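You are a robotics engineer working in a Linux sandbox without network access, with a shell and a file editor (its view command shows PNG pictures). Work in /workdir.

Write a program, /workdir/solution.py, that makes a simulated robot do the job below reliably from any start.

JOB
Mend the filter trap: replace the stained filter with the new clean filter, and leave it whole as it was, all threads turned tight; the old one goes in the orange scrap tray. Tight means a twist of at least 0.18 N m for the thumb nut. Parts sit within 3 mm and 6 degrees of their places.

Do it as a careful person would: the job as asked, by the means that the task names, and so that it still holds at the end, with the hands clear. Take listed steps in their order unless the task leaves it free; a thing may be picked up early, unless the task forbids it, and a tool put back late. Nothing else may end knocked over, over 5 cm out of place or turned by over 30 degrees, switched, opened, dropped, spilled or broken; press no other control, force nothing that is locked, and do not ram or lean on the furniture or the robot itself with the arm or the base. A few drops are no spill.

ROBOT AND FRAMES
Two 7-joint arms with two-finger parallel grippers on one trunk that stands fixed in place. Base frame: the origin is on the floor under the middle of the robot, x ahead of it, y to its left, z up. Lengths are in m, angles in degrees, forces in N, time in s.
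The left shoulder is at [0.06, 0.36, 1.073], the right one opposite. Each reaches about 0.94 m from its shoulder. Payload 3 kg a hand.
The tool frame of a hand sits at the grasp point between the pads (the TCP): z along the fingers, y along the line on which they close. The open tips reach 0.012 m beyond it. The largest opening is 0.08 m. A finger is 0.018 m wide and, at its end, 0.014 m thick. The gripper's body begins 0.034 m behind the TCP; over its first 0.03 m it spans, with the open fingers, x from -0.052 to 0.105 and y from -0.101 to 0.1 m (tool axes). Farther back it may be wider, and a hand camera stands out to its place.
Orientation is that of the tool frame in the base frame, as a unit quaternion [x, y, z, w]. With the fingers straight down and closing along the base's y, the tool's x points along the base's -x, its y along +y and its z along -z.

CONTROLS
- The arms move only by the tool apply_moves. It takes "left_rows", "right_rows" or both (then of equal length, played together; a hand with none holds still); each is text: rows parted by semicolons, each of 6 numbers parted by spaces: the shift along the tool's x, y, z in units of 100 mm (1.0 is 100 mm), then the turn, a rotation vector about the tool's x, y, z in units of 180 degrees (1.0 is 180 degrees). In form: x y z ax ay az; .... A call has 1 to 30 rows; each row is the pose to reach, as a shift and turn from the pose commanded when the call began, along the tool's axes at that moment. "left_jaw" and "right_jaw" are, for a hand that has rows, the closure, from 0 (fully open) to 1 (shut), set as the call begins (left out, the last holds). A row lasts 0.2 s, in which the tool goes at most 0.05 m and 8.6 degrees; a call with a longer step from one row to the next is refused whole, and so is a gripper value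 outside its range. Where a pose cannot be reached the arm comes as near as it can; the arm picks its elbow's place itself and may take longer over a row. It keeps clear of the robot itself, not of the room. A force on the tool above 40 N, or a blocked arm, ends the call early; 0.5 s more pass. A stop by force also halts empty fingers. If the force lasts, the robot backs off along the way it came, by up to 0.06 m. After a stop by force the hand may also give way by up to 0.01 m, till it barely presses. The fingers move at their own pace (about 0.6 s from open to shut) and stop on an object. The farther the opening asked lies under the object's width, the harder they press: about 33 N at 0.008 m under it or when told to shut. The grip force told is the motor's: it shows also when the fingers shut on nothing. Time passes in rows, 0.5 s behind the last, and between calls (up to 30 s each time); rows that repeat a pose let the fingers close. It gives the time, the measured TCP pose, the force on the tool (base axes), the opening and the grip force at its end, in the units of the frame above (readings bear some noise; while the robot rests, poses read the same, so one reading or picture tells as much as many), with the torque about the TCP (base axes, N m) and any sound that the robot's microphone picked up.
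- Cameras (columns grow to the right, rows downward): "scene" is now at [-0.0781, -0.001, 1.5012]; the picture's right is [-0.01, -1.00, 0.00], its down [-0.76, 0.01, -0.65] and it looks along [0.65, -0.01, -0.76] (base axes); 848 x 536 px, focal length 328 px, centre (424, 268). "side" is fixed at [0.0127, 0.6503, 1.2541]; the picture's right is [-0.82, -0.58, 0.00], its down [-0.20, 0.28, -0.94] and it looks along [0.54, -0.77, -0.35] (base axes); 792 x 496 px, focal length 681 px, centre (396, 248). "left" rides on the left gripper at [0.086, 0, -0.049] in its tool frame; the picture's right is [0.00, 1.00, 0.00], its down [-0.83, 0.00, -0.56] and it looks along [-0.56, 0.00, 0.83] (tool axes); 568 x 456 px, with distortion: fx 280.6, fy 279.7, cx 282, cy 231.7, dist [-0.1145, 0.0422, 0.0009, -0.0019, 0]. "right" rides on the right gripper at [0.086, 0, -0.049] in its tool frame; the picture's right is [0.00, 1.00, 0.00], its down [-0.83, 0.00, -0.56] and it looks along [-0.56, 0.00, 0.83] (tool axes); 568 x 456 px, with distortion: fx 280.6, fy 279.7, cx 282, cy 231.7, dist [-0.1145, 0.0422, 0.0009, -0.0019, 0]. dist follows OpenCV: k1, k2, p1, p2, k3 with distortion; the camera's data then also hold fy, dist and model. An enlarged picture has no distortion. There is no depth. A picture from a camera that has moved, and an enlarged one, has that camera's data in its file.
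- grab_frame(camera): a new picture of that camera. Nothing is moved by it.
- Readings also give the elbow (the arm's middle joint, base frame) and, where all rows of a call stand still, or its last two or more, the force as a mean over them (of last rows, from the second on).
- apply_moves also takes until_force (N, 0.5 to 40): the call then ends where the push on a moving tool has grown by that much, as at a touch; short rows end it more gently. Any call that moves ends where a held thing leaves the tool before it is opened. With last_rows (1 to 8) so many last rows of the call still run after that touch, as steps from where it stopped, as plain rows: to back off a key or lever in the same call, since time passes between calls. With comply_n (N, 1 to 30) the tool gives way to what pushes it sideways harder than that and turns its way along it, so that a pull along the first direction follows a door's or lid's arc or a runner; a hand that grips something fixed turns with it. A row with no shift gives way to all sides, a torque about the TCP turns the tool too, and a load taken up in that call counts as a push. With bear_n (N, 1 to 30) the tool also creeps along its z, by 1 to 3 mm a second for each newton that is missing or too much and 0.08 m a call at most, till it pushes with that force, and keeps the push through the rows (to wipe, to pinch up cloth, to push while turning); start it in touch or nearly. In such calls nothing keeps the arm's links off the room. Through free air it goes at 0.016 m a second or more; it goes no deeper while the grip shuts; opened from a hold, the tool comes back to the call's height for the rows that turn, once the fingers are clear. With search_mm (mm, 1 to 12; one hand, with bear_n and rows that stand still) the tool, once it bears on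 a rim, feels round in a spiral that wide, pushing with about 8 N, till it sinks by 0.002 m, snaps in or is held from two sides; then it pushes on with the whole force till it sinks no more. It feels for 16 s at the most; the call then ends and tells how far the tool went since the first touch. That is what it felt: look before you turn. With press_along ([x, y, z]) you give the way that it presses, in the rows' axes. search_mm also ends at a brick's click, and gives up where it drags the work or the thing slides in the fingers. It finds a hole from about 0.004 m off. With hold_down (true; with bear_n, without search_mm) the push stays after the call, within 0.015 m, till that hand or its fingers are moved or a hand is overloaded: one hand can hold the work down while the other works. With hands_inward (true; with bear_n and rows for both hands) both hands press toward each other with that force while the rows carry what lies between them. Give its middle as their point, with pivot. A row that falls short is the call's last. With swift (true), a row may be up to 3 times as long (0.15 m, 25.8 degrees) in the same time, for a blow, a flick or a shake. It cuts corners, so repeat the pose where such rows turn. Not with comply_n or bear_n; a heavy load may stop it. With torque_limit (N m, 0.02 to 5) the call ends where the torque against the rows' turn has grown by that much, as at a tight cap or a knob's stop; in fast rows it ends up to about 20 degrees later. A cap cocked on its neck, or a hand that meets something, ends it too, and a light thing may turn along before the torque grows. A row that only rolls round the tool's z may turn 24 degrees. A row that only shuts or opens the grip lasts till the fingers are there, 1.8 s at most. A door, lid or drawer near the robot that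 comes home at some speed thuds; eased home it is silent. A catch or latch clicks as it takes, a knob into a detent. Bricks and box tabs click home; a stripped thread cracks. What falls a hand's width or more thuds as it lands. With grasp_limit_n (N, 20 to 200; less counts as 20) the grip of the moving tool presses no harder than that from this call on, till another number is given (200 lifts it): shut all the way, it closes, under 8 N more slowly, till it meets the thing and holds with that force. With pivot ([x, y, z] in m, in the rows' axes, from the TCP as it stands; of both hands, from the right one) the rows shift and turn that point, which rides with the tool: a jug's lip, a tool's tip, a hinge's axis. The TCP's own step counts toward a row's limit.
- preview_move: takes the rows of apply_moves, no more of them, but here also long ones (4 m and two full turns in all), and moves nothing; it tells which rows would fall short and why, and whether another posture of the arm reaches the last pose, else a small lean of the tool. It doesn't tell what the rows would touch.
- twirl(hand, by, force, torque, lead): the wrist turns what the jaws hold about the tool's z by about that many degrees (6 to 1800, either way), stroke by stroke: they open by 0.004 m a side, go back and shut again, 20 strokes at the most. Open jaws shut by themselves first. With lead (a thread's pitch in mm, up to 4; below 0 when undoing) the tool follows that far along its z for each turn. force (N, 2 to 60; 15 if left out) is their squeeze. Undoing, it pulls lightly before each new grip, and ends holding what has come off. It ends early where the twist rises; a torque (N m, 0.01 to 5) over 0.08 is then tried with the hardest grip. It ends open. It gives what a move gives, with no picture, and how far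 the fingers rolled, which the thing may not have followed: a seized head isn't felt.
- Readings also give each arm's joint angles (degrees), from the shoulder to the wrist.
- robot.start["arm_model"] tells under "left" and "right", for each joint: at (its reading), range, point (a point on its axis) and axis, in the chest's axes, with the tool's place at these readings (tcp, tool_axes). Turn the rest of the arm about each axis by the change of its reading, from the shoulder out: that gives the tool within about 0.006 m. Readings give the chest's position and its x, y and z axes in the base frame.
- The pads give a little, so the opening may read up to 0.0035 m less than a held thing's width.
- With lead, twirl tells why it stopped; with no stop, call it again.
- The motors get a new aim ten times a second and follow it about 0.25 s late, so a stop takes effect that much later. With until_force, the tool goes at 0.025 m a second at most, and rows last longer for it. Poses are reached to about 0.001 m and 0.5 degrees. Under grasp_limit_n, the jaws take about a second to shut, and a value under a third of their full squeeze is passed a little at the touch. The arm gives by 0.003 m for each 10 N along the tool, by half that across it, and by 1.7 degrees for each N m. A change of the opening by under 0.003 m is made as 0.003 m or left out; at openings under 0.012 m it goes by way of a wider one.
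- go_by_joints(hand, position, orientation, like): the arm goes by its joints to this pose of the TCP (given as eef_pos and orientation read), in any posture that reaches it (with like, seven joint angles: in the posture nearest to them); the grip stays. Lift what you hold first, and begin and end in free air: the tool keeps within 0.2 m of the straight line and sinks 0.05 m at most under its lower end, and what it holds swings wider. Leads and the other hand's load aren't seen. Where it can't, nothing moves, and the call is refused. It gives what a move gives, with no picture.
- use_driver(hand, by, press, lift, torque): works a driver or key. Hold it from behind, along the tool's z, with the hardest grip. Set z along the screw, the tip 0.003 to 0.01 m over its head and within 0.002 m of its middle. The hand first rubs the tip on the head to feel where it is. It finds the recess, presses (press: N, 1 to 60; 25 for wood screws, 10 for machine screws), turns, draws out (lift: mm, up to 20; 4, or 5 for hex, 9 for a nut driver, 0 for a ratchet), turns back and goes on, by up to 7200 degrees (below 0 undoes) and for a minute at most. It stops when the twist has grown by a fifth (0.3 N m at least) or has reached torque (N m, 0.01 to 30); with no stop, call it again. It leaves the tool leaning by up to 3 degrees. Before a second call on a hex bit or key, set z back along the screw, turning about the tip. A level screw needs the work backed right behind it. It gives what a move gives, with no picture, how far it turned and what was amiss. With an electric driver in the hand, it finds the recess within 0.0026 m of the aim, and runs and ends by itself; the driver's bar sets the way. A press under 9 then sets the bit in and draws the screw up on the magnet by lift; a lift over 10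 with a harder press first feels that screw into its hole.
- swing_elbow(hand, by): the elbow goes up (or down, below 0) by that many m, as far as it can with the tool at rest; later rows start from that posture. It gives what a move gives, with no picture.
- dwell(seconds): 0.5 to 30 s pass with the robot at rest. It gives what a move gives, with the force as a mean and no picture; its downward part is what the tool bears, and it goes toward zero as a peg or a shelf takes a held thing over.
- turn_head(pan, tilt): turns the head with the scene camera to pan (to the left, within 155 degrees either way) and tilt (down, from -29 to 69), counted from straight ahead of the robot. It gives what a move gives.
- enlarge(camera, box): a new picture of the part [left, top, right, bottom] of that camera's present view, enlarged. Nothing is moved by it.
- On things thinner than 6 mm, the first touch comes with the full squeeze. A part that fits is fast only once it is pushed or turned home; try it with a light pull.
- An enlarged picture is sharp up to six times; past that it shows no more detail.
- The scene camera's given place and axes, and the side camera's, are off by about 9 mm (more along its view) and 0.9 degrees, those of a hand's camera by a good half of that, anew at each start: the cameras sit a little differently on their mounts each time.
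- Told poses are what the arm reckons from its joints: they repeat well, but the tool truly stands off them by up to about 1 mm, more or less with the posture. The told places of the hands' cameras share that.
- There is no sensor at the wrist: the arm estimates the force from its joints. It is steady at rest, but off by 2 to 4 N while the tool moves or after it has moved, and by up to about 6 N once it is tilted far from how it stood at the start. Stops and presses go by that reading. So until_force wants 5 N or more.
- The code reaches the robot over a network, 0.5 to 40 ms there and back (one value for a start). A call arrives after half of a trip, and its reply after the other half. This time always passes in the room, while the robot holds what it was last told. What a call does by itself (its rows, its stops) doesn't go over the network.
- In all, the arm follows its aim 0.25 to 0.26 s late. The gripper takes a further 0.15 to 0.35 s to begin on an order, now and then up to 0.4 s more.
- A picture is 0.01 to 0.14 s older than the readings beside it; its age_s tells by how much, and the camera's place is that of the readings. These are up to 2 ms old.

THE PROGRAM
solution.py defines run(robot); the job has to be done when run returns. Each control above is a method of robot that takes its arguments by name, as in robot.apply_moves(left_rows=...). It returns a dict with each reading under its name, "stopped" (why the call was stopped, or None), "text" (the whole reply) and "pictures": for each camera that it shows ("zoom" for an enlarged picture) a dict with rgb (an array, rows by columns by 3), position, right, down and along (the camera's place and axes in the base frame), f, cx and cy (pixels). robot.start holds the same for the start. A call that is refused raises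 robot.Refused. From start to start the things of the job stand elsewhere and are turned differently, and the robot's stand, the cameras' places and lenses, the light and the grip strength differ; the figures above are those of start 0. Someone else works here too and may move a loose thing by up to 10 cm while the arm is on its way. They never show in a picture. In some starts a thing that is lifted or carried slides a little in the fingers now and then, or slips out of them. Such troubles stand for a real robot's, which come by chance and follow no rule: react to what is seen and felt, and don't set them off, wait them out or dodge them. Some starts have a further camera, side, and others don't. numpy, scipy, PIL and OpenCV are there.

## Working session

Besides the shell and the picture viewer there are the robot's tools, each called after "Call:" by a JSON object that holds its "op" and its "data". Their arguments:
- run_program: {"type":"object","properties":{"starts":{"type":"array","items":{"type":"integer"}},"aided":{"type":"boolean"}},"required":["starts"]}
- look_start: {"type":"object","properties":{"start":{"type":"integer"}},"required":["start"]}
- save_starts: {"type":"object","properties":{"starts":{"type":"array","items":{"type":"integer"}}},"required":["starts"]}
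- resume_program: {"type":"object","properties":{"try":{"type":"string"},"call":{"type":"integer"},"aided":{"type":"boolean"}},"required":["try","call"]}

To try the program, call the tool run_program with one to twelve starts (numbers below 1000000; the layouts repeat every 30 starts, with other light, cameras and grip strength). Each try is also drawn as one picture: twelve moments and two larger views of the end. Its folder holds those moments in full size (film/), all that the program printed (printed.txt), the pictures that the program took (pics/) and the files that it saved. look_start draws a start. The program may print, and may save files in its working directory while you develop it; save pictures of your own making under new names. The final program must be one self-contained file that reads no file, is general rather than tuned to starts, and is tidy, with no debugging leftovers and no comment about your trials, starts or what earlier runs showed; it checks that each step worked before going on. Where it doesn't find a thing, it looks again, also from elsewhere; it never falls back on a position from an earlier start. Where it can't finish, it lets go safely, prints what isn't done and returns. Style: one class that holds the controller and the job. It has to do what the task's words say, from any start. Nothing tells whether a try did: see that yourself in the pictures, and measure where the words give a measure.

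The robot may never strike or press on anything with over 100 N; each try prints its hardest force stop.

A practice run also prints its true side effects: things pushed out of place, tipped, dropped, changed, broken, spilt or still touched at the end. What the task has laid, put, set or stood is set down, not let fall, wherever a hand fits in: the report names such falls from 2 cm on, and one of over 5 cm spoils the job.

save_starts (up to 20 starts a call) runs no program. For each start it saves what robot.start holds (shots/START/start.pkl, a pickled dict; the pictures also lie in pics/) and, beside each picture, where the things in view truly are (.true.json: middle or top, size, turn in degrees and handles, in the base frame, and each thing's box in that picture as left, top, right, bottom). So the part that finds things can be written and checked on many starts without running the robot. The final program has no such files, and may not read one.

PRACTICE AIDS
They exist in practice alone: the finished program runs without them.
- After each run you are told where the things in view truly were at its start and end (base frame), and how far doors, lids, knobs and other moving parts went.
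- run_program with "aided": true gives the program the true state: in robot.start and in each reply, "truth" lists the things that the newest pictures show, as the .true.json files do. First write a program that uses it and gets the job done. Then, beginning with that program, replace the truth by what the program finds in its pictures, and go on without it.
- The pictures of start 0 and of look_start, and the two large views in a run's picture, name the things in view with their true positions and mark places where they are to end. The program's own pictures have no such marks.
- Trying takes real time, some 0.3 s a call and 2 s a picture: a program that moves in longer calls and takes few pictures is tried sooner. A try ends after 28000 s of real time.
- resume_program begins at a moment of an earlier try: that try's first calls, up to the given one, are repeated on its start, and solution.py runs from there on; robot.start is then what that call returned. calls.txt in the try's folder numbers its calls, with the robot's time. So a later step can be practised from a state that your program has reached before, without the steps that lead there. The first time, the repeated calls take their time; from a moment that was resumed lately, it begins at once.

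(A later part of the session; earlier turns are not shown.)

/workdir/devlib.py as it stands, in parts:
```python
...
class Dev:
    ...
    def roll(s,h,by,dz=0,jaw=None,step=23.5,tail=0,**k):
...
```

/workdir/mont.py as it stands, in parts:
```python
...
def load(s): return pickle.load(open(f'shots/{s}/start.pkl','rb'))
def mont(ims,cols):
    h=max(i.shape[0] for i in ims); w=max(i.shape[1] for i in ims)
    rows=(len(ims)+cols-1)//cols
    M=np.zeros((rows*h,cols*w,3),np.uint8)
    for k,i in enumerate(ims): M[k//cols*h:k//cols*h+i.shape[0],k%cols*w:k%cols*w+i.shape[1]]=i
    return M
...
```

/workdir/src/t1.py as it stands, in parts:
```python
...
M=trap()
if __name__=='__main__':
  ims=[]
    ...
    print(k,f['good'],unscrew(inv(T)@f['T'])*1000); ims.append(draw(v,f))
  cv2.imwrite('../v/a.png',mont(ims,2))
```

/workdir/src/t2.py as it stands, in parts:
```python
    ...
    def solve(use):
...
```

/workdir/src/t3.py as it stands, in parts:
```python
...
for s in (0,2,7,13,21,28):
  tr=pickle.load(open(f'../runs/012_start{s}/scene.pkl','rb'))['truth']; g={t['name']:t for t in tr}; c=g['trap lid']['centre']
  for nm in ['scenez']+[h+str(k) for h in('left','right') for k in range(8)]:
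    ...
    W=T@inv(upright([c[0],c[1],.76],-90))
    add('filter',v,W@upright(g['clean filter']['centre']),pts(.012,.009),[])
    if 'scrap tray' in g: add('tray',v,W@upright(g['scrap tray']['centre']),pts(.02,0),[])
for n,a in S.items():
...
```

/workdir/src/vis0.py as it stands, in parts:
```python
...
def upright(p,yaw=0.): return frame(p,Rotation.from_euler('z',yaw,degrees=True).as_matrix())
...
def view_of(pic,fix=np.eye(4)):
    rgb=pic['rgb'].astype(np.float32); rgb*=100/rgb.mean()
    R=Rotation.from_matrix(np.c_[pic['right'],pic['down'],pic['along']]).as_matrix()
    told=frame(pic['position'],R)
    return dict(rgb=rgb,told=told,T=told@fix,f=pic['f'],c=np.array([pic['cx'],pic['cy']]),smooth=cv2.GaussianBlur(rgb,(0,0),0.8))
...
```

```bash
cd /workdir/src; cat > p1_geom.py <<'E'
"""Mend the filter trap: take it apart, swap its filter, build it up again and tighten it.

Lengths are in m, angles in degrees. A pose is a 4 x 4 matrix. A part's own frame has its
origin in the middle of its underside, z up, and x along the lid's bar.
"""
import cv2
import numpy as np
from numpy.linalg import inv, norm
from scipy.optimize import least_squares
from scipy.spatial.transform import Rotation


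# ---------------------------------------------------------------- poses

def shift(x=0.0, y=0.0, z=0.0):
    pose = np.eye(4)
    pose[:3, 3] = x, y, z
    return pose


def screw(vector):
    """The pose of a shift and a rotation vector (radians)."""
    pose = shift(*vector[:3])
    pose[:3, :3] = cv2.Rodrigues(np.array(vector[3:], float))[0]
    return pose


def unscrew(pose):
    return np.r_[pose[:3, 3], Rotation.from_matrix(pose[:3, :3]).as_rotvec()]


def turn(x=0.0, y=0.0, z=0.0):
    return screw(np.radians([0, 0, 0, x, y, z]))


def carry(pose, points):
    return np.asarray(points) @ pose[:3, :3].T + pose[:3, 3]


def raised(pose, height):
    return shift(z=height) @ pose


def heading(pose):
    return np.degrees(np.arctan2(pose[1, 0] - pose[0, 1], pose[0, 0] + pose[1, 1]))


def slant(pose):
    """The angle between a pose's z and the upright."""
    return np.degrees(np.arccos(np.clip(pose[2, 2], -1, 1)))


def apart(a, b):
    return norm(a[:2, 3] - b[:2, 3])


def wrap(angle):
    return (angle + 180) % 360 - 180


DOWN = turn(y=180)


# ---------------------------------------------------------------- shapes of the parts

def ring(radius, corners=48, x=0.0):
    angles = np.arange(corners) * 2 * np.pi / corners
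    return np.c_[x + radius * np.cos(angles), radius * np.sin(angles)]


def oblong(a, b, corner=0.0):
    signs = np.array([[1, 1], [-1, 1], [-1, -1], [1, -1]])
    if not corner:
        return signs * [a, b]
    arcs = ring(corner, 12)
    return np.array([s * [a - corner, b - corner] + arcs[(3 * i + k) % 12]
                     for i, s in enumerate(signs) for k in range(4)])


def prism(polygon, low, high):
    """A convex solid, as its faces: normals @ point <= limits."""
    sides = np.roll(polygon, -1, 0) - polygon
    out = np.c_[sides[:, 1], -sides[:, 0]] / norm(sides, axis=1)[:, None]
    return dict(normals=np.r_[np.c_[out, np.zeros(len(out))], [[0, 0, 1], [0, 0, -1]]],
                limits=np.r_[(out * polygon).sum(1), high, -low],
                corners=np.r_[level(polygon, low), level(polygon, high)])


def level(polygon, z):
    return np.c_[polygon, np.full(len(polygon), z)]


def edge(polygon, z, step=0.0015):
    """Points along a level outline, each with the outline's direction."""
    rows = []
    for a, b in zip(polygon, np.roll(polygon, -1, 0)):
        count = max(1, round(norm(b - a) / step))
        rows += [[*(a + (b - a) * (i + 0.5) / count), z, *((b - a) / norm(b - a)), 0]
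                 for i in range(count)]
    return np.array(rows)


def shape(solids, edges, skin, **more):
    """A model: what hides, where edges show, and points (by colour) on its surface."""
    corners = np.concatenate([s['corners'] for s in solids])
    return dict(solids=solids, edges=np.concatenate(edges), skin=skin, corners=corners,
                size=np.ptp(corners, axis=0).max(), height=corners[:, 2].max(), **more)


def nut_shape(x=0.0, z=0.0, corners=12):
    head = ring(0.0131 if corners == 12 else 0.0129, corners, x)
    boss, bore = ring(0.0065, 16, x), ring(0.0033, 16, x)
    return shape([prism(head, z + 0.0045, z + 0.016), prism(boss, z, z + 0.0045)],
                 [edge(head, z + 0.016), edge(head, z + 0.0045), edge(bore, z + 0.016)],
                 dict(brass=level(np.r_[ring(0.006, 8, x), ring(0.0105, 12, x)], z + 0.016)),
                 yaws=(0, 10, 20), width=0.025, grip=0.015, squeeze=200, entry=0.007,
                 discs=[(0, 0, 0.013, 0.016)], room=[(0, 0, 0.033)])


def lid_shape(z=0.0, holes=True):
    bar, disc, nozzle = oblong(0.064, 0.013), ring(0.029, 96), ring(0.011, 32)
    arms = np.r_[edge(bar, z + 0.0003), edge(bar, z + 0.0079)]
    edges = [arms[norm(arms[:, :2], axis=1) > 0.030], edge(disc, z), edge(disc, z + 0.008),
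             edge(nozzle, z + 0.0084), edge(nozzle, z + 0.0297), edge(ring(0.006, 24), z + 0.03)]
    if holes:
        edges += [edge(ring(0.0035, 24, x), z + 0.008) for x in (-0.05, 0.05)]
    face = np.r_[ring(0.021, 16), oblong(0.034, 0.008), oblong(0.044, 0.009), oblong(0.06, 0.009)]
    return shape([prism(bar, z, z + 0.008), prism(disc[::2], z, z + 0.008),
                  prism(nozzle, z + 0.008, z + 0.03)], edges, dict(blue=level(face, z + 0.008)),
                 yaws=range(0, 180, 6), width=0.022, grip=0.023, squeeze=200, entry=0.015,
                 discs=[(0, 0, 0.029, 0.008), (0, 0, 0.011, 0.03), (-0.048, 0, 0.021, 0.008),
                        (0.048, 0, 0.021, 0.008)],
                 room=[(0, 0, 0.031), (-0.048, 0, 0.022), (0.048, 0, 0.022)])


def disc_shape(colour, radius, height, bore=None, **more):
    rim = ring(radius, 72)
    rings = [rim] + ([ring(bore, 60)] if bore else [])
    face = ring((radius + bore) / 2, 16) if bore else np.r_[ring(0.8 * radius, 12), ring(0.4 * radius, 4)]
    skin = [level(face, 0), level(face, height), level(ring(radius, 16), height / 2)]
    return shape([prism(rim[::2], 0, height)], [edge(r, z) for r in rings for z in (0, height)],
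                 {colour: np.concatenate(skin)}, yaws=(0,), width=2 * radius, squeeze=20,
                 discs=[(0, 0, radius, height)], room=[(0, 0, radius + 0.021)], **more)


def tray_shape():
    outer, inner = oblong(0.055, 0.05, 0.008), oblong(0.052, 0.047, 0.005)
    wall = edge(inner, 0, 0.008)[:, :2]
    return shape([prism(outer, 0, 0.028)],
                 [edge(outer, 0.028, 0.003), edge(inner, 0.028, 0.003), edge(outer, 0, 0.003)],
                 dict(orange=level(np.r_[oblong(0.044, 0.04), ring(0.04, 16), ring(0.02, 4)], 0.028)),
                 yaws=range(0, 180, 6), floor=0.004, discs=[(x, y, 0.003, 0.028) for x, y in wall])


def trap_shape():
    """The whole trap, with its origin on the bench."""
    plate, cup = oblong(0.07, 0.04), ring(0.029, 96)
    lid = lid_shape(SEAT['lid'][2], holes=False)
    nuts = [nut_shape(x, z, 36) for x, _, z in (SEAT['first nut'], SEAT['second nut'])]
    return shape([prism(cup[::2], 0.006, 0.05)] + [s for p in [lid] + nuts for s in p['solids']],
                 [edge(plate, 0.0057, 0.003), edge(cup, 0.0362)] + [p['edges'] for p in [lid] + nuts],
                 dict(blue=lid['skin']['blue'], red=level(ring(0.029, 24), 0.043),
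                      brass=np.concatenate([n['skin']['brass'][::2] for n in nuts])),
                 yaws=range(0, 180, 6),
                 discs=[(0, 0, 0.029, 0.036)] + [(x, 0, 0.007, 0.05) for x in (-0.05, 0.05)]
                 + [(x, 0, 0.003, 0.065) for x in (-0.05, 0.05)]
                 + [(x, y, 0.022, 0.008) for x in np.linspace(-0.052, 0.052, 6) for y in (-0.022, 0.022)])


SEAT = {'first nut': (-0.05, 0, 0.058), 'second nut': (0.05, 0, 0.058), 'lid': (0, 0, 0.05),
        'collar': (0, 0, 0.036), 'stained filter': (0, 0, 0.03), 'clean filter': (0, 0, 0.03)}
SHAPES = {'first nut': nut_shape(), 'second nut': nut_shape(), 'lid': lid_shape(),
          'collar': disc_shape('red', 0.029, 0.014, 0.0245, grip=0.014, entry=0.012),
          'stained filter': disc_shape('tan', 0.022, 0.018, grip=0.02, entry=0.006),
          'clean filter': disc_shape('white', 0.022, 0.018, grip=0.02, entry=0.006),
          'tray': tray_shape(), 'trap': trap_shape()}


def finger_solids(opening):
    """The fingers, in the tool's frame, as far as they hide things from the hand's camera."""
    return [prism(oblong(x, 0.009) + [0, side * (opening / 2 + out)], low, high)
            for side in (-1, 1)
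            for x, out, low, high in ((0.011, 0.0075, -0.012, 0.013), (0.015, 0.015, -0.04, -0.006))]


E
cat > p2_vis.py <<'E'
# ---------------------------------------------------------------- pictures

COLOURS = {  # ranges of log(red / green), log(blue / green) and brightness (picture's mean: 100)
    'blue': ((-1.0, 0.1), (0.22, 1.3), (15, 400)),
    'red': ((0.6, 2.0), (-0.45, 0.4), (12, 400)),
    'orange': ((0.5, 1.3), (-2.5, -0.5), (25, 400)),
    'tan': ((0.14, 0.55), (-1.6, -0.35), (20, 400)),
    'brass': ((-0.1, 0.42), (-2.2, -0.25), (25, 900)),
    'white': ((-0.17, 0.17), (-0.17, 0.17), (115, 900)),
    'green': ((-1.6, -0.14), (-0.42, 0.14), (10, 400))}
FLAT = np.array([0.02, 0.02, 1e-4, 1e-3, 1e-3, 0.2])      # leeway of a part on a known level
LOOSE = np.array([0.01, 0.01, 0.01, 0.1, 0.1, 0.2])       # leeway of a part that may be anywhere


def make_view(rgb, pose, focal, centre, fingers=None):
    smooth = cv2.GaussianBlur(rgb, (0, 0), 0.8)
    logs = np.log(smooth + 2)
    tint = np.dstack([logs[..., 0] - logs[..., 1], logs[..., 2] - logs[..., 1], smooth.mean(2)])
    return dict(rgb=rgb, smooth=smooth, tint=tint, pose=pose, focal=focal, centre=centre,
                fingers=fingers, cache={})


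def camera_pose(picture):
    pose = shift(*picture['position'])
    axes = np.c_[picture['right'], picture['down'], picture['along']]
    pose[:3, :3] = Rotation.from_matrix(axes).as_matrix()
    return pose


def view_of(picture, correction=np.eye(4), fingers=None):
    rgb = picture['rgb'].astype(np.float32)
    return make_view(rgb * (100 / max(float(rgb.mean()), 1)), camera_pose(picture) @ correction,
                     picture['f'], np.array([picture['cx'], picture['cy']]), fingers)


def shrunk(view, factor):
    if factor > 1 and factor not in view['cache']:
        high, wide = (n // factor for n in view['rgb'].shape[:2])
        rgb = cv2.resize(view['rgb'][:high * factor, :wide * factor], (wide, high),
                         interpolation=cv2.INTER_AREA)
        view['cache'][factor] = make_view(rgb, view['pose'], view['focal'] / factor,
                                          (view['centre'] + 0.5) / factor - 0.5, view['fingers'])
    return view['cache'].get(factor, view)


def colour_mask(view, colour):
    if colour not in view['cache']:
        low, high = np.array(COLOURS[colour], float).T
        view['cache'][colour] = (cv2.inRange(view['tint'], low.copy(), high.copy()) > 0).astype(np.float32)
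    return view['cache'][colour]


def edge_maps(view):
    """How clearly an edge runs across each of eight directions, at each pixel."""
    if 'edges' not in view['cache']:
        dx, dy = (cv2.Sobel(view['smooth'], cv2.CV_32F, *d, scale=1 / 8) for d in ((1, 0), (0, 1)))
        slopes = [norm(dx * np.float32(np.cos(a)) + dy * np.float32(np.sin(a)), axis=2)
                  for a in np.arange(8) * np.pi / 8]
        clear = [np.maximum(slopes[k] - slopes[(k + 4) % 8], 0) for k in range(8)]
        view['cache']['edges'] = [cv2.GaussianBlur(c / (c + 8), (0, 0), 0.7) for c in clear]
    return view['cache']['edges']


def pixels(view, points):
    seen = (np.asarray(points) - view['pose'][:3, 3]) @ view['pose'][:3, :3]
    return view['centre'] + view['focal'] * seen[..., :2] / np.maximum(seen[..., 2:], 1e-3)


def pierce(view, pixel, point, normal=(0, 0, 1)):
    """Where a pixel's ray meets the plane through a point."""
    eye, ray = view['pose'][:3, 3], view['pose'][:3, :3] @ np.r_[(pixel - view['centre']) / view['focal'], 1]
    return eye + ray * np.dot(point - eye, normal) / np.dot(ray, normal)


def sample(image, where):
    where = where.astype(np.float32)
    return cv2.remap(image, where[..., 0], where[..., 1], cv2.INTER_LINEAR, borderMode=cv2.BORDER_REPLICATE)


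def hidden(view, points, pose, solids):
    """Which points (base frame) lie behind solids that stand at a pose."""
    points, eye = carry(inv(pose), points), carry(inv(pose), view['pose'][:3, 3])
    behind = np.zeros(len(points), bool)
    for solid in solids:
        rate = (eye - points) @ solid['normals'].T
        rate[np.abs(rate) < 1e-12] = 1e-12
        cross = (solid['limits'] - 0.0002 - points @ solid['normals'].T) / rate
        leave, enter = np.where(rate > 0, cross, 1).min(1), np.where(rate < 0, cross, 0).max(1)
        behind |= np.minimum(leave, 1) > np.maximum(enter, 0)
    return behind


def shown(view, model, pose, points):
    """Which points of a model are in plain sight."""
    points = carry(pose, points)
    where = pixels(view, points)
    sight = (where > 3).all(1) & (where < np.array(view['rgb'].shape[1::-1]) - 4).all(1)
    sight &= ~hidden(view, points, pose, model['solids'])
    return sight & ~hidden(view, points, *view['fingers']) if view['fingers'] else sight


def outline(view, model, pose):
    """A model's visible edge points, their pixels and the edges' normals there."""
    edges = model['edges'][shown(view, model, pose, model['edges'][:, :3])]
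    where = pixels(view, carry(pose, edges[:, :3]))
    along = pixels(view, carry(pose, edges[:, :3] + 1e-4 * edges[:, 3:])) - where
    return edges[:, :3], where, np.c_[along[:, 1], -along[:, 0]] / (norm(along, axis=1)[:, None] + 1e-9)


def skin_pixels(view, model, pose):
    return [(colour, pixels(view, carry(pose, points[shown(view, model, pose, points)])))
            for colour, points in model['skin'].items()]


def nearest_edges(view, where, normals, reach):
    """The offset and strength of the likeliest edge along each normal."""
    steps = np.arange(-reach - 1, reach + 1.01, 0.5)
    profile = sample(view['smooth'], where[:, None] + normals[:, None] * steps[None, :, None])
    slope = norm(profile[:, 2:] - profile[:, :-2], axis=2)
    left, middle, right, steps = slope[:, :-2], slope[:, 1:-1], slope[:, 2:], steps[2:-2]
    score = ((middle >= left) & (middle > right)) * np.sqrt(np.minimum(middle, 30))
    score = score * np.exp(-0.5 * (steps / (0.8 * reach)) ** 2)
    best = np.arange(len(where)), score.argmax(1)
    bend = np.minimum(left[best] - 2 * middle[best] + right[best], -1e-6)
    found = score[best] > 0
    return found * (steps[best[1]] + 0.25 * (left[best] - right[best]) / bend), found * middle[best]


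def refine(view, model, pose, leeway, reaches, prior=None):
    """Fit a model's edges to a picture. The leeway is about the prior, in the part's axes."""
    prior = pose if prior is None else prior
    stiffness = np.diag(1 / leeway ** 2)
    for reach in reaches:
        points, where, normals = outline(view, model, pose)
        if len(points) < 20:
            return dict(pose=pose, score=0.0)
        offset, strength = nearest_edges(view, where, normals, reach)
        rates = np.stack([((pixels(view, carry(pose @ screw(1e-5 * e), points)) - where) * normals).sum(1)
                          for e in np.eye(6)], 1) / 1e-5
        step, away = np.zeros(6), unscrew(inv(prior) @ pose)
        for _ in range(4):
            weight = np.clip((strength - 2) / 8, 0, 1) / (1 + (4 * (offset - rates @ step) / reach) ** 2)
            certainty = rates.T @ (rates * weight[:, None])
            step = np.linalg.solve(certainty + stiffness, rates.T @ (weight * offset) - stiffness @ away)
        pose = pose @ screw(step)
    matched = (np.abs(offset - rates @ step) < 0.6 * reach) & (strength > 3)
    coloured = [sample(colour_mask(view, c), w[None])[0] for c, w in skin_pixels(view, model, pose) if len(w)]
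    fill = np.mean(np.concatenate(coloured)) if coloured else 0.0
    whole = min(1.0, len(points) / (0.3 * len(model['edges'])))
    return dict(pose=pose, certainty=certainty, score=matched.mean() * min(1.0, fill / 0.75) * whole)


def shifted_mean(layers, spread):
    """The mean of (image, pixel) samples under every shift up to the spread."""
    total = np.zeros((2 * spread + 1,) * 2, np.float32)
    for image, (u, v) in layers:
        u, v = int(round(u)) - spread, int(round(v)) - spread
        patch = image[max(v, 0):v + 2 * spread + 1, max(u, 0):u + 2 * spread + 1]
        total[max(-v, 0):max(-v, 0) + patch.shape[0], max(-u, 0):max(-u, 0) + patch.shape[1]] += patch
    return total / max(len(layers), 1)


def slide(view, model, pose, spread, normal):
    """Shift a pose within a plane to where edges and colour match best."""
    _, where, normals = outline(view, model, pose)
    every = max(1, len(where) // 120)
    bins = np.round(np.arctan2(normals[:, 1], normals[:, 0]) * 8 / np.pi).astype(int) % 8
    maps = edge_maps(view)
    edges = shifted_mean([(maps[k], w) for k, w in zip(bins[::every], where[::every])], spread)
    colour = shifted_mean([(colour_mask(view, c), w) for c, ws in skin_pixels(view, model, pose) for w in ws], spread)
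    match = edges * np.minimum(colour, 0.85)
    v, u = np.unravel_index(match.argmax(), match.shape)
    middle = carry(pose, [0, 0, model['height'] / 2])
    moved = pierce(view, pixels(view, middle) + [u - spread, v - spread], middle, normal)
    return match[v, u], shift(*(moved - middle)) @ pose


def search(view, model, guesses, spread, leeway, normal=(0, 0, 1), tries=3, anchored=False):
    """The best fit of a model within a spread of some guessed poses."""
    scale = view['focal'] / max(norm(guesses[0][:3, 3] - view['pose'][:3, 3]), 0.02)
    factor = int(np.clip(round(scale * model['size'] / 80), 1, 5))
    coarse = shrunk(view, factor)
    reach = int(np.clip(spread * scale / factor, 2, 90))
    starts = sorted(((*slide(coarse, model, g, reach, normal), g) for g in guesses), key=lambda s: -s[0])
    fits = []
    for match, pose, guess in starts[:tries]:
        prior = guess if anchored else pose
        if match > 0.03:
            pose = refine(coarse, model, pose, leeway, (4, 3, 2), prior)['pose']
            fits.append(refine(view, model, pose, leeway, (2 + factor, 3, 2, 2), prior))
    return max(fits, key=lambda f: f['score'], default=dict(pose=guesses[0], score=0.0))


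def patches(view, model, height):
    """Where patches of a model's colour lie at a height: (place, spread), the largest first."""
    mask = colour_mask(view, next(iter(model['skin']))).astype(np.uint8)
    mask = cv2.morphologyEx(mask, cv2.MORPH_OPEN, np.ones((3, 3), np.uint8))
    found = []
    for left, top, wide, high, area in cv2.connectedComponentsWithStats(mask)[2][1:]:
        place = pierce(view, np.array([left + wide / 2, top + high / 2]), np.array([0, 0, height]))
        depth = (place - view['pose'][:3, 3]) @ view['pose'][:3, 2]
        pitch = depth / view['focal']
        if depth > 0 and 0.04 < area * (pitch / model['size']) ** 2 < 12:
            found.append((-area, place, max(wide, high) * pitch / 2 + 0.005))
    return [f[1:] for f in sorted(found, key=lambda f: f[0])]


def spot(view, model, height, near, within, leeway=FLAT, attitudes=(np.eye(4),)):
    """Fits of a model that rests at a height, within some way of a place; the best first."""
    fits = []
    middle = np.array([0, 0, model['height'] / 2])
    for place, spread in patches(view, model, height + middle[2])[:14]:
        if norm(place[:2] - near[:2]) < within + spread:
            guesses = []
            for attitude in attitudes:
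                x, y, _ = carry(attitude, middle)
                low = 0 if model is SHAPES['trap'] else carry(attitude, model['corners'])[:, 2].min()
                yaws = model['yaws'] if slant(attitude) < 1 else range(0, 360, 15)
                guesses += [shift(*place[:2], height - low) @ turn(z=yaw) @ shift(-x, -y) @ attitude
                            for yaw in yaws]
            fit = search(view, model, guesses, spread, leeway, tries=2 + len(attitudes))
            if norm(fit['pose'][:2, 3] - near[:2]) < within:
                fits.append(fit)
    return sorted(fits, key=lambda f: -f['score'])


def silhouette(view, model, pose):
    mask = np.zeros(view['rgb'].shape[:2], np.uint8)
    for solid in model['solids']:
        corners = np.clip(pixels(view, carry(pose, solid['corners'])), -5000, 5000)
        cv2.fillConvexPoly(mask, cv2.convexHull(np.round(corners).astype(np.int32)), 1)
    return mask


E
cat > t4.py <<'E'
exec(open('p1_geom.py').read()+open('p2_vis.py').read())
import pickle,sys,time,json,glob
sys.path.insert(0,'..'); from mont import mont
np.set_printoptions(precision=2,suppress=True,linewidth=160)
def draw(view,fits):
    im=np.clip(view['rgb'],0,255).astype(np.uint8)[...,::-1].copy()
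    for m,f in fits:
        _,w,_=outline(view,m,f['pose'])
        for u in w: im[int(round(u[1])),int(round(u[0]))]=(0,255,0) if f['score']>.5 else (0,0,255)
        if len(w): cv2.putText(im,'%.2f'%f['score'],tuple(int(x) for x in w.max(0)),0,.4,(0,255,255),1)
    return im
if __name__=='__main__':
  ims=[]
  for s in (0,2,7,13,21,28):
    d=pickle.load(open(f'../runs/012_start{s}/scenez.pkl','rb')); v=view_of(d['pic']); g={t['name']:t for t in d['truth']}
    A=[]
    for n,tn in(('trap','trap lid'),('clean filter','clean filter'),('tray','scrap tray')):
        t0=time.time(); F=spot(v,SHAPES[n],.76,np.array([.65,0]),.55)
        print(s,n,'%.2fs'%(time.time()-t0),np.array([f['score'] for f in F]),(F[0]['pose'][:2,3]-g[tn]['centre'][:2])*1000 if tn in g and F else None)
        A+=[(SHAPES[n],f) for f in F[:2]]
    ims.append(draw(v,A))
  cv2.imwrite('../v/a.png',mont(ims,2))
E
python t4.py
```

```text
0 trap 0.82s [0.72 0.31 0.3 ] [29.45 10.2 ]
0 clean filter 0.06s [0.94 0.74 0.72 0.69 0.68 0.62 0.46 0.42 0.39 0.36] [23.15 12.75]
0 tray 0.13s [0.79 0.66] [24.18  3.31]
2 trap 0.43s [0.93 0.27] [21.52 10.61]
2 clean filter 0.06s [1.   0.78 0.73 0.7  0.65 0.53 0.33 0.29 0.25] [28.3  10.02]
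2 tray 0.13s [0.86 0.62] None
7 trap 0.44s [0.87 0.23] [42.61 12.15]
7 clean filter 0.06s [0.99 0.8  0.57 0.56 0.48 0.44 0.27 0.19] [39.53  8.87]
7 tray 0.13s [0.78] None
13 trap 0.64s [0.9  0.26] [4.23 8.74]
13 clean filter 0.04s [0.99 0.69 0.64 0.62 0.14] [0.83 7.78]
13 tray 0.07s [0.72] None
21 trap 0.63s [0.98 0.23] [1.96 4.35]
21 clean filter 0.08s [1.   0.77 0.67 0.66 0.66 0.45 0.45 0.43 0.42 0.37 0.22 0.1 ] [1.94 6.74]
21 tray 0.13s [0.83 0.22] None
28 trap 0.82s [0.91 0.23] [-15.42   9.44]
28 clean filter 0.07s [0.72 0.7  0.68 0.62 0.27 0.17 0.17] [131.48 361.14]
28 tray 0.14s [0.73] None
```

View /workdir/v/a.png

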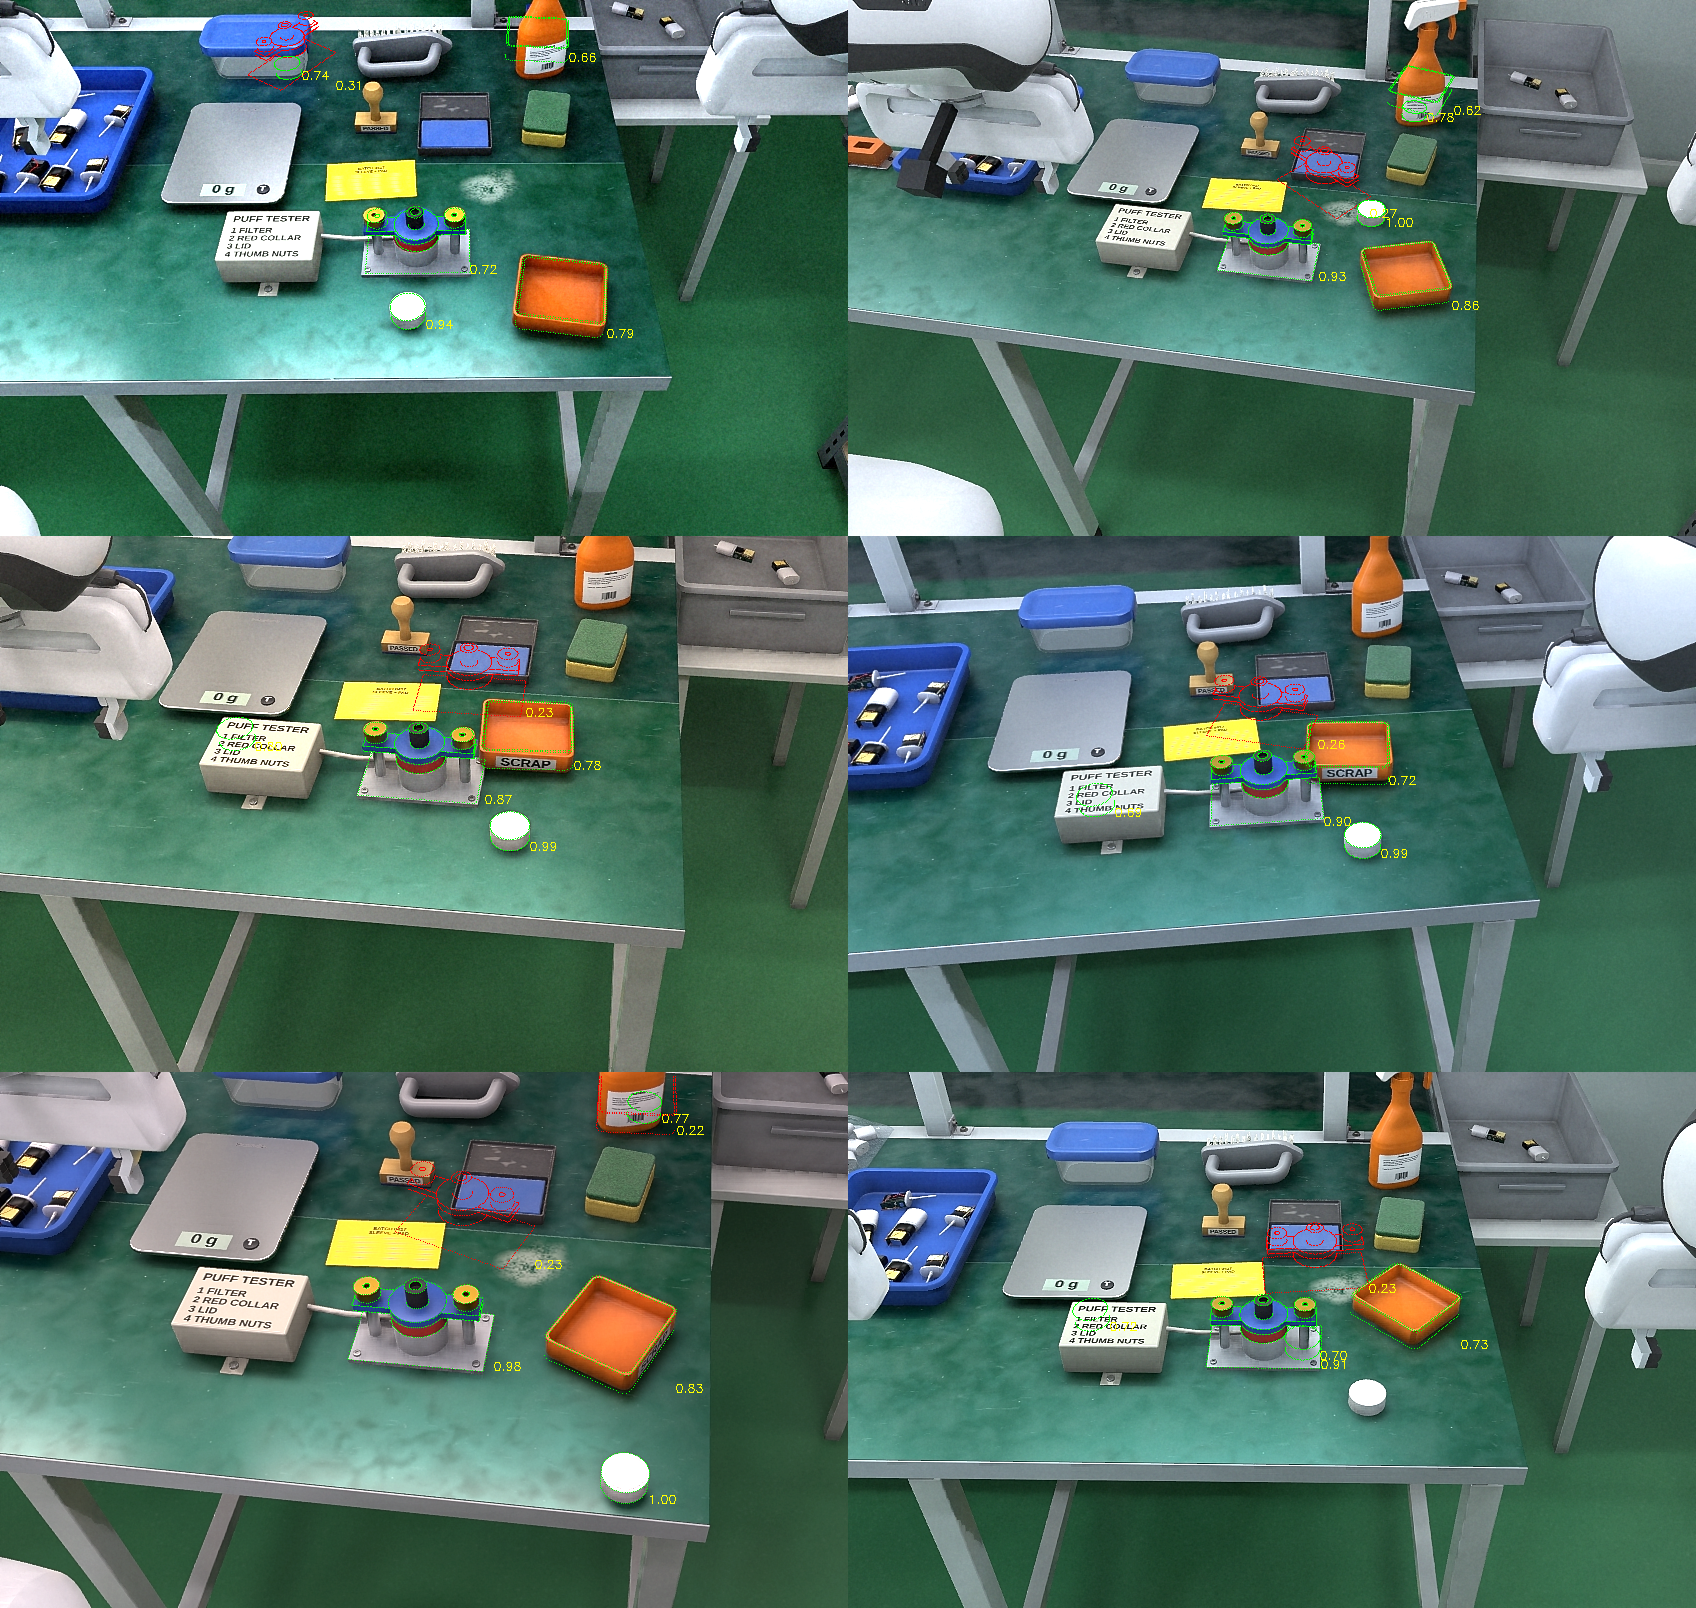

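```bash
cd /workdir/src; python - <<'E'
s=open('p2_vis.py').read()
s=s.replace("""    matched = (np.abs(offset - rates @ step) < 0.6 * reach) & (strength > 3)
""","""    along = normals[:, ::-1] * [1, -1]
    beside = sample(view['smooth'], (where + normals * offset[:, None]) + np.array([along, -along]))
    straight = norm(beside[0] - beside[1], axis=1) < 0.7 * strength
    matched = (np.abs(offset - rates @ step) < 0.6 * reach) & (strength > 3) & straight
""")
s=s.replace("""    for place, spread in patches(view, model, height + middle[2])[:14]:""","""    for place, spread in patches(view, model, height + middle[2]):""")
s=s.replace("""            if norm(fit['pose'][:2, 3] - near[:2]) < within:
                fits.append(fit)
""","""            if fit['score'] > 0.2 and norm(fit['pose'][:2, 3] - near[:2]) < within:
                fit['score'] *= 1 - 0.6 * overflow(view, model, fit['pose'])
                fits.append(fit)
""")
s=s.replace('''def spot(view''','''def overflow(view, model, pose):
    """The share of a model's surround that has the model's own colour."""
    inner = cv2.dilate(silhouette(view, model, pose), np.ones((5, 5), np.uint8))
    around = cv2.dilate(inner, np.ones((7, 7), np.uint8)) > inner
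    return colour_mask(view, next(iter(model['skin'])))[around].mean() if around.any() else 1.0


def spot(view''')
s=s.replace("""            found.append((-area, place, max(wide, high) * pitch / 2 + 0.005))
    return [f[1:] for f in sorted(found, key=lambda f: f[0])]
""","""            found.append((place, max(wide, high) * pitch / 2 + 0.005))
    return found
""").replace("lie at a height: (place, spread), the largest first.","lie at a height, as (place, spread).")
open('p2_vis.py','w').write(s)
E
cat > t5.py <<'E'
from t4 import *
# tray taper
for f,T in (('007_start0/ca',None),):
  pass
rows={}
for s in (0,2,7,13,21,28):
  for nm in ['scenez']+[h+str(k) for h in('left','right') for k in range(8)]:
    d=pickle.load(open(f'../runs/012_start{s}/{nm}.pkl','rb')); v=view_of(d['pic'])
    if nm!='scenez': continue
    F=spot(v,SHAPES['tray'],.76,np.array([.65,0]),.45)
    im=draw(v,[(SHAPES['tray'],F[0])]); u=pixels(v,F[0]['pose'][:3,3]).astype(int)
    rows[s]=cv2.resize(im[u[1]-70:u[1]+60,u[0]-80:u[0]+80],None,fx=4,fy=4,interpolation=cv2.INTER_CUBIC)
cv2.imwrite('../v/b.png',mont(list(rows.values()),3))
E
python t4.py; python t5.py
```

```text
0 trap 0.74s [0.57] [29.45 10.2 ]
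0 clean filter 0.10s [0.84 0.38 0.37 0.33 0.27 0.21 0.2  0.19 0.18 0.17 0.15] [23.15 12.75]
0 tray 0.12s [0.76 0.3 ] [24.18  3.31]
2 trap 0.39s [0.79] [21.53 10.59]
2 clean filter 0.09s [0.89 0.35 0.24 0.21 0.19 0.12] [28.3  10.02]
2 tray 0.13s [0.82 0.25] None
7 trap 0.41s [0.71] [42.61 12.15]
7 clean filter 0.08s [0.95 0.22 0.2  0.18] [39.53  8.87]
7 tray 0.12s [0.69] None
13 trap 0.58s [0.74] [4.23 8.74]
13 clean filter 0.06s [0.98 0.23 0.11 0.11] [0.83 7.78]
13 tray 0.06s [0.62] None
21 trap 0.57s [0.86] [1.97 4.36]
21 clean filter 0.10s [0.92 0.92 0.34 0.28 0.25 0.24 0.2  0.19 0.17 0.16 0.16] [1.94 6.74]
21 tray 0.12s [0.81] None
28 trap 0.75s [0.75] [-15.42   9.43]
28 clean filter 0.09s [0.99 0.35 0.29 0.24 0.15 0.13] [-14.25  11.15]
28 tray 0.13s [0.66] None
```

View /workdir/v/b.png

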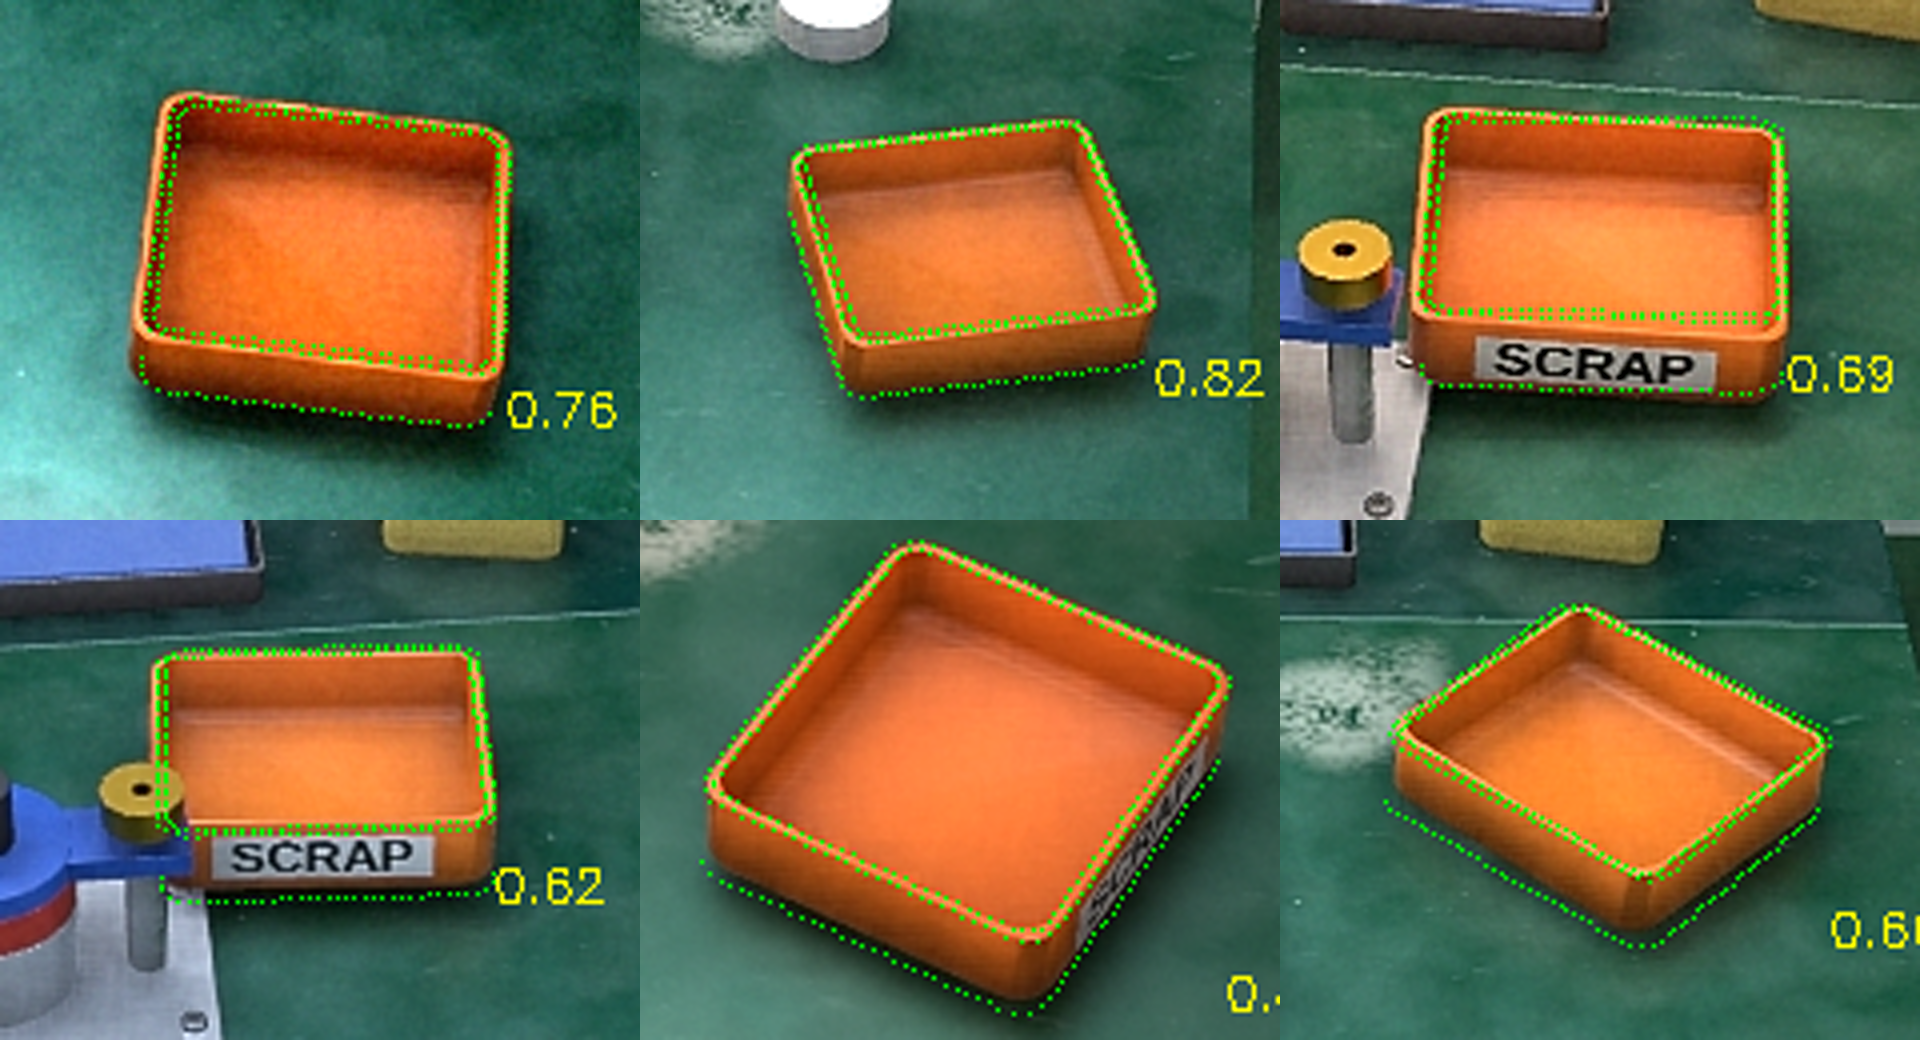

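```bash
cd /workdir/src; sed -i 's/edge(outer, 0, 0.003)\]/edge(outer, 0.003, 0.003)]/' p1_geom.py
python - <<'E'
s=open('p2_vis.py').read()
s=s.replace("def search(view, model, guesses, spread, leeway, normal=(0, 0, 1), tries=3, anchored=False):","def search(view, model, guesses, spread, leeway, normal=(0, 0, 1), tries=3):")
s=s.replace("""    starts = sorted(((*slide(coarse, model, g, reach, normal), g) for g in guesses), key=lambda s: -s[0])
    fits = []
    for match, pose, guess in starts[:tries]:
        prior = guess if anchored else pose
        if match > 0.03:
            pose = refine(coarse, model, pose, leeway, (4, 3, 2), prior)['pose']
            fits.append(refine(view, model, pose, leeway, (2 + factor, 3, 2, 2), prior))
""","""    starts = sorted((slide(coarse, model, guess, reach, normal) for guess in guesses), key=lambda s: -s[0])
    fits = []
    for match, start in starts[:tries]:
        if match > 0.03:
            rough = refine(coarse, model, start, leeway, (4, 3, 2))['pose']
            fits.append(refine(view, model, rough, leeway, (2 + factor, 3, 2, 2), start))
""")
s+='''def calibrate(sightings):
    """A hand camera's mounting error and the trap's pose, from (told camera pose, trap in the camera, certainty)."""
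    slack = np.diag(np.square([0.0002] * 3 + [0.001] * 3))
    scales = [inv(np.linalg.cholesky(4 * inv(c) + slack)) for _, _, c in sightings]
    first = sightings[0][0] @ sightings[0][1]
    start = shift(*first[:3, 3]) @ turn(z=heading(first))

    def misfit(x):
        correction, trap = screw(x[:6]), start @ screw(x[6:])
        views = [scale @ unscrew(inv(told @ correction @ seen) @ trap)
                 for (told, seen, _), scale in zip(sightings, scales)]
        return np.r_[np.concatenate(views), x[:3] / 0.006, x[3:6] / 0.012, x[9:11] / 0.002]

    x = least_squares(misfit, np.zeros(12), x_scale=1e-3, loss='soft_l1', f_scale=2).x
    return screw(x[:6]), start @ screw(x[6:])


CELL = 0.0025
GRID = np.stack(np.meshgrid(np.arange(0.15, 1.15, CELL), np.arange(-0.75, 0.75, CELL), indexing='ij'), -1)


def lookup(chart, places):
    cells = np.round((places[..., :2] - GRID[0, 0]) / CELL).astype(int)
    return chart[cells[..., 0].clip(0, len(chart) - 1), cells[..., 1].clip(0, chart.shape[1] - 1)]


def disc_kernel(radius):
    return cv2.getStructuringElement(cv2.MORPH_ELLIPSE, (2 * round(radius / CELL) + 1,) * 2)


def chart_bench(view, trap, known):
    """Two charts: how far each place is from the end of the bare bench, and from strange things."""
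    where = pixels(view, np.dstack([GRID, np.full(GRID.shape[:2], trap[2, 3])]))
    inside = (where > 0).all(2) & (where < np.array(view['rgb'].shape[1::-1]) - 1).all(2)
    logs = np.log(cv2.GaussianBlur(sample(view['smooth'], where), (0, 0), 1.0) + 10)
    slope = np.hypot(*(norm(cv2.Sobel(logs, cv2.CV_32F, *d, scale=1 / 8), axis=2) for d in ((1, 0), (0, 1))))
    green = cv2.blur(sample(colour_mask(view, 'green'), where), (3, 3)) > 0.5
    plain = (inside & green & (slope < 0.1)).astype(np.uint8)
    distance = norm(GRID - trap[:2, 3], axis=2)
    labels = cv2.connectedComponents(cv2.erode(plain, disc_kernel(0.008)))[1]
    bench = np.isin(labels, np.setdiff1d(labels[distance < 0.14], [0])).astype(np.uint8)
    bench = cv2.dilate(bench, disc_kernel(0.008))
    familiar = sum(sample(silhouette(view, model, pose), where) for model, pose in known)
    familiar = (cv2.dilate(familiar, disc_kernel(0.015)) > 0) | (distance < 0.085)
    strange = cv2.morphologyEx((inside & ~green & ~familiar).astype(np.uint8), cv2.MORPH_OPEN, disc_kernel(0.005))
    return [cv2.distanceTransform(m, cv2.DIST_L2, 5) * CELL for m in (bench, 1 - strange)]


'''
open('p2_vis.py','w').write(s)
E
cat > t6.py <<'E'
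from t4 import *
ims=[]
for s in (0,2,7,13,21,28):
    d=pickle.load(open(f'../runs/012_start{s}/scenez.pkl','rb')); v=view_of(d['pic'])
    K=[(SHAPES[n],spot(v,SHAPES[n],.76,np.array([.65,0]),.55)[0]['pose']) for n in('trap','clean filter','tray')]
    b,st=chart_bench(v,K[0][1],K)
    where = pixels(v, np.dstack([GRID, np.full(GRID.shape[:2], .76)]))
    im=np.clip(sample(v['rgb'],where),0,255).astype(np.uint8)[...,::-1].copy()
    im[b>0]=im[b>0]//2+np.array([100,0,0],np.uint8); im[b>.045]=(255,255,0); im[st==0]=im[st==0]//2+np.array([0,0,120],np.uint8)
    ims.append(im[::-1,::-1])
cv2.imwrite('../v/b.png',mont(ims,3))
E
python t6.py
```

```text
(no output)
```

View /workdir/v/b.png

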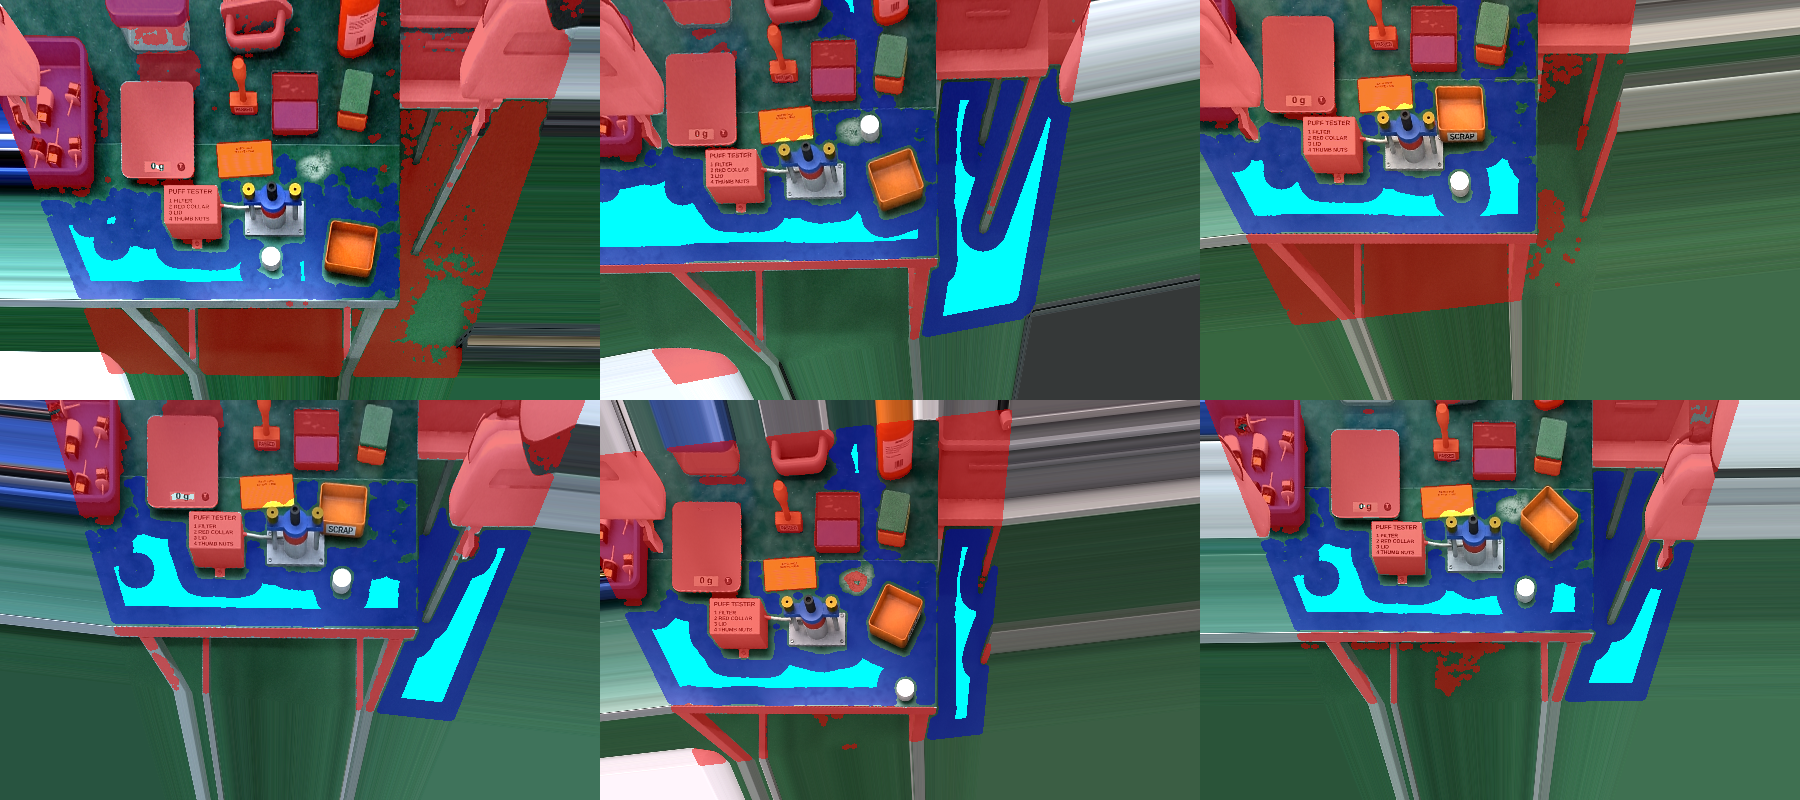

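```bash
cd /workdir/src; python - <<'E'
s=open('p2_vis.py').read()
a=s.index("    green = cv2.blur(sample(colour_mask(view, 'green')"); b=s.index("    labels = cv2.connectedComponents(cv2.erode")
s=s[:a]+"""    distance = norm(GRID - trap[:2, 3], axis=2)
    green = cv2.blur(sample(colour_mask(view, 'green'), where), (3, 3)) > 0.5
    hue = cv2.blur(logs[..., 2] - logs[..., 1], (5, 5))
    green &= hue > np.median(hue[green & (distance < 0.18)]) - 0.12
    marks = (~inside | ~green | (slope > 0.1)).astype(np.uint8)
    _, labels, stats, _ = cv2.connectedComponentsWithStats(marks)
    plain = ((marks == 0) | (stats[labels, cv2.CC_STAT_AREA] < 25)).astype(np.uint8)
"""+s[b:]
open('p2_vis.py','w').write(s)
E
python t6.py
```

```text
(no output)
```

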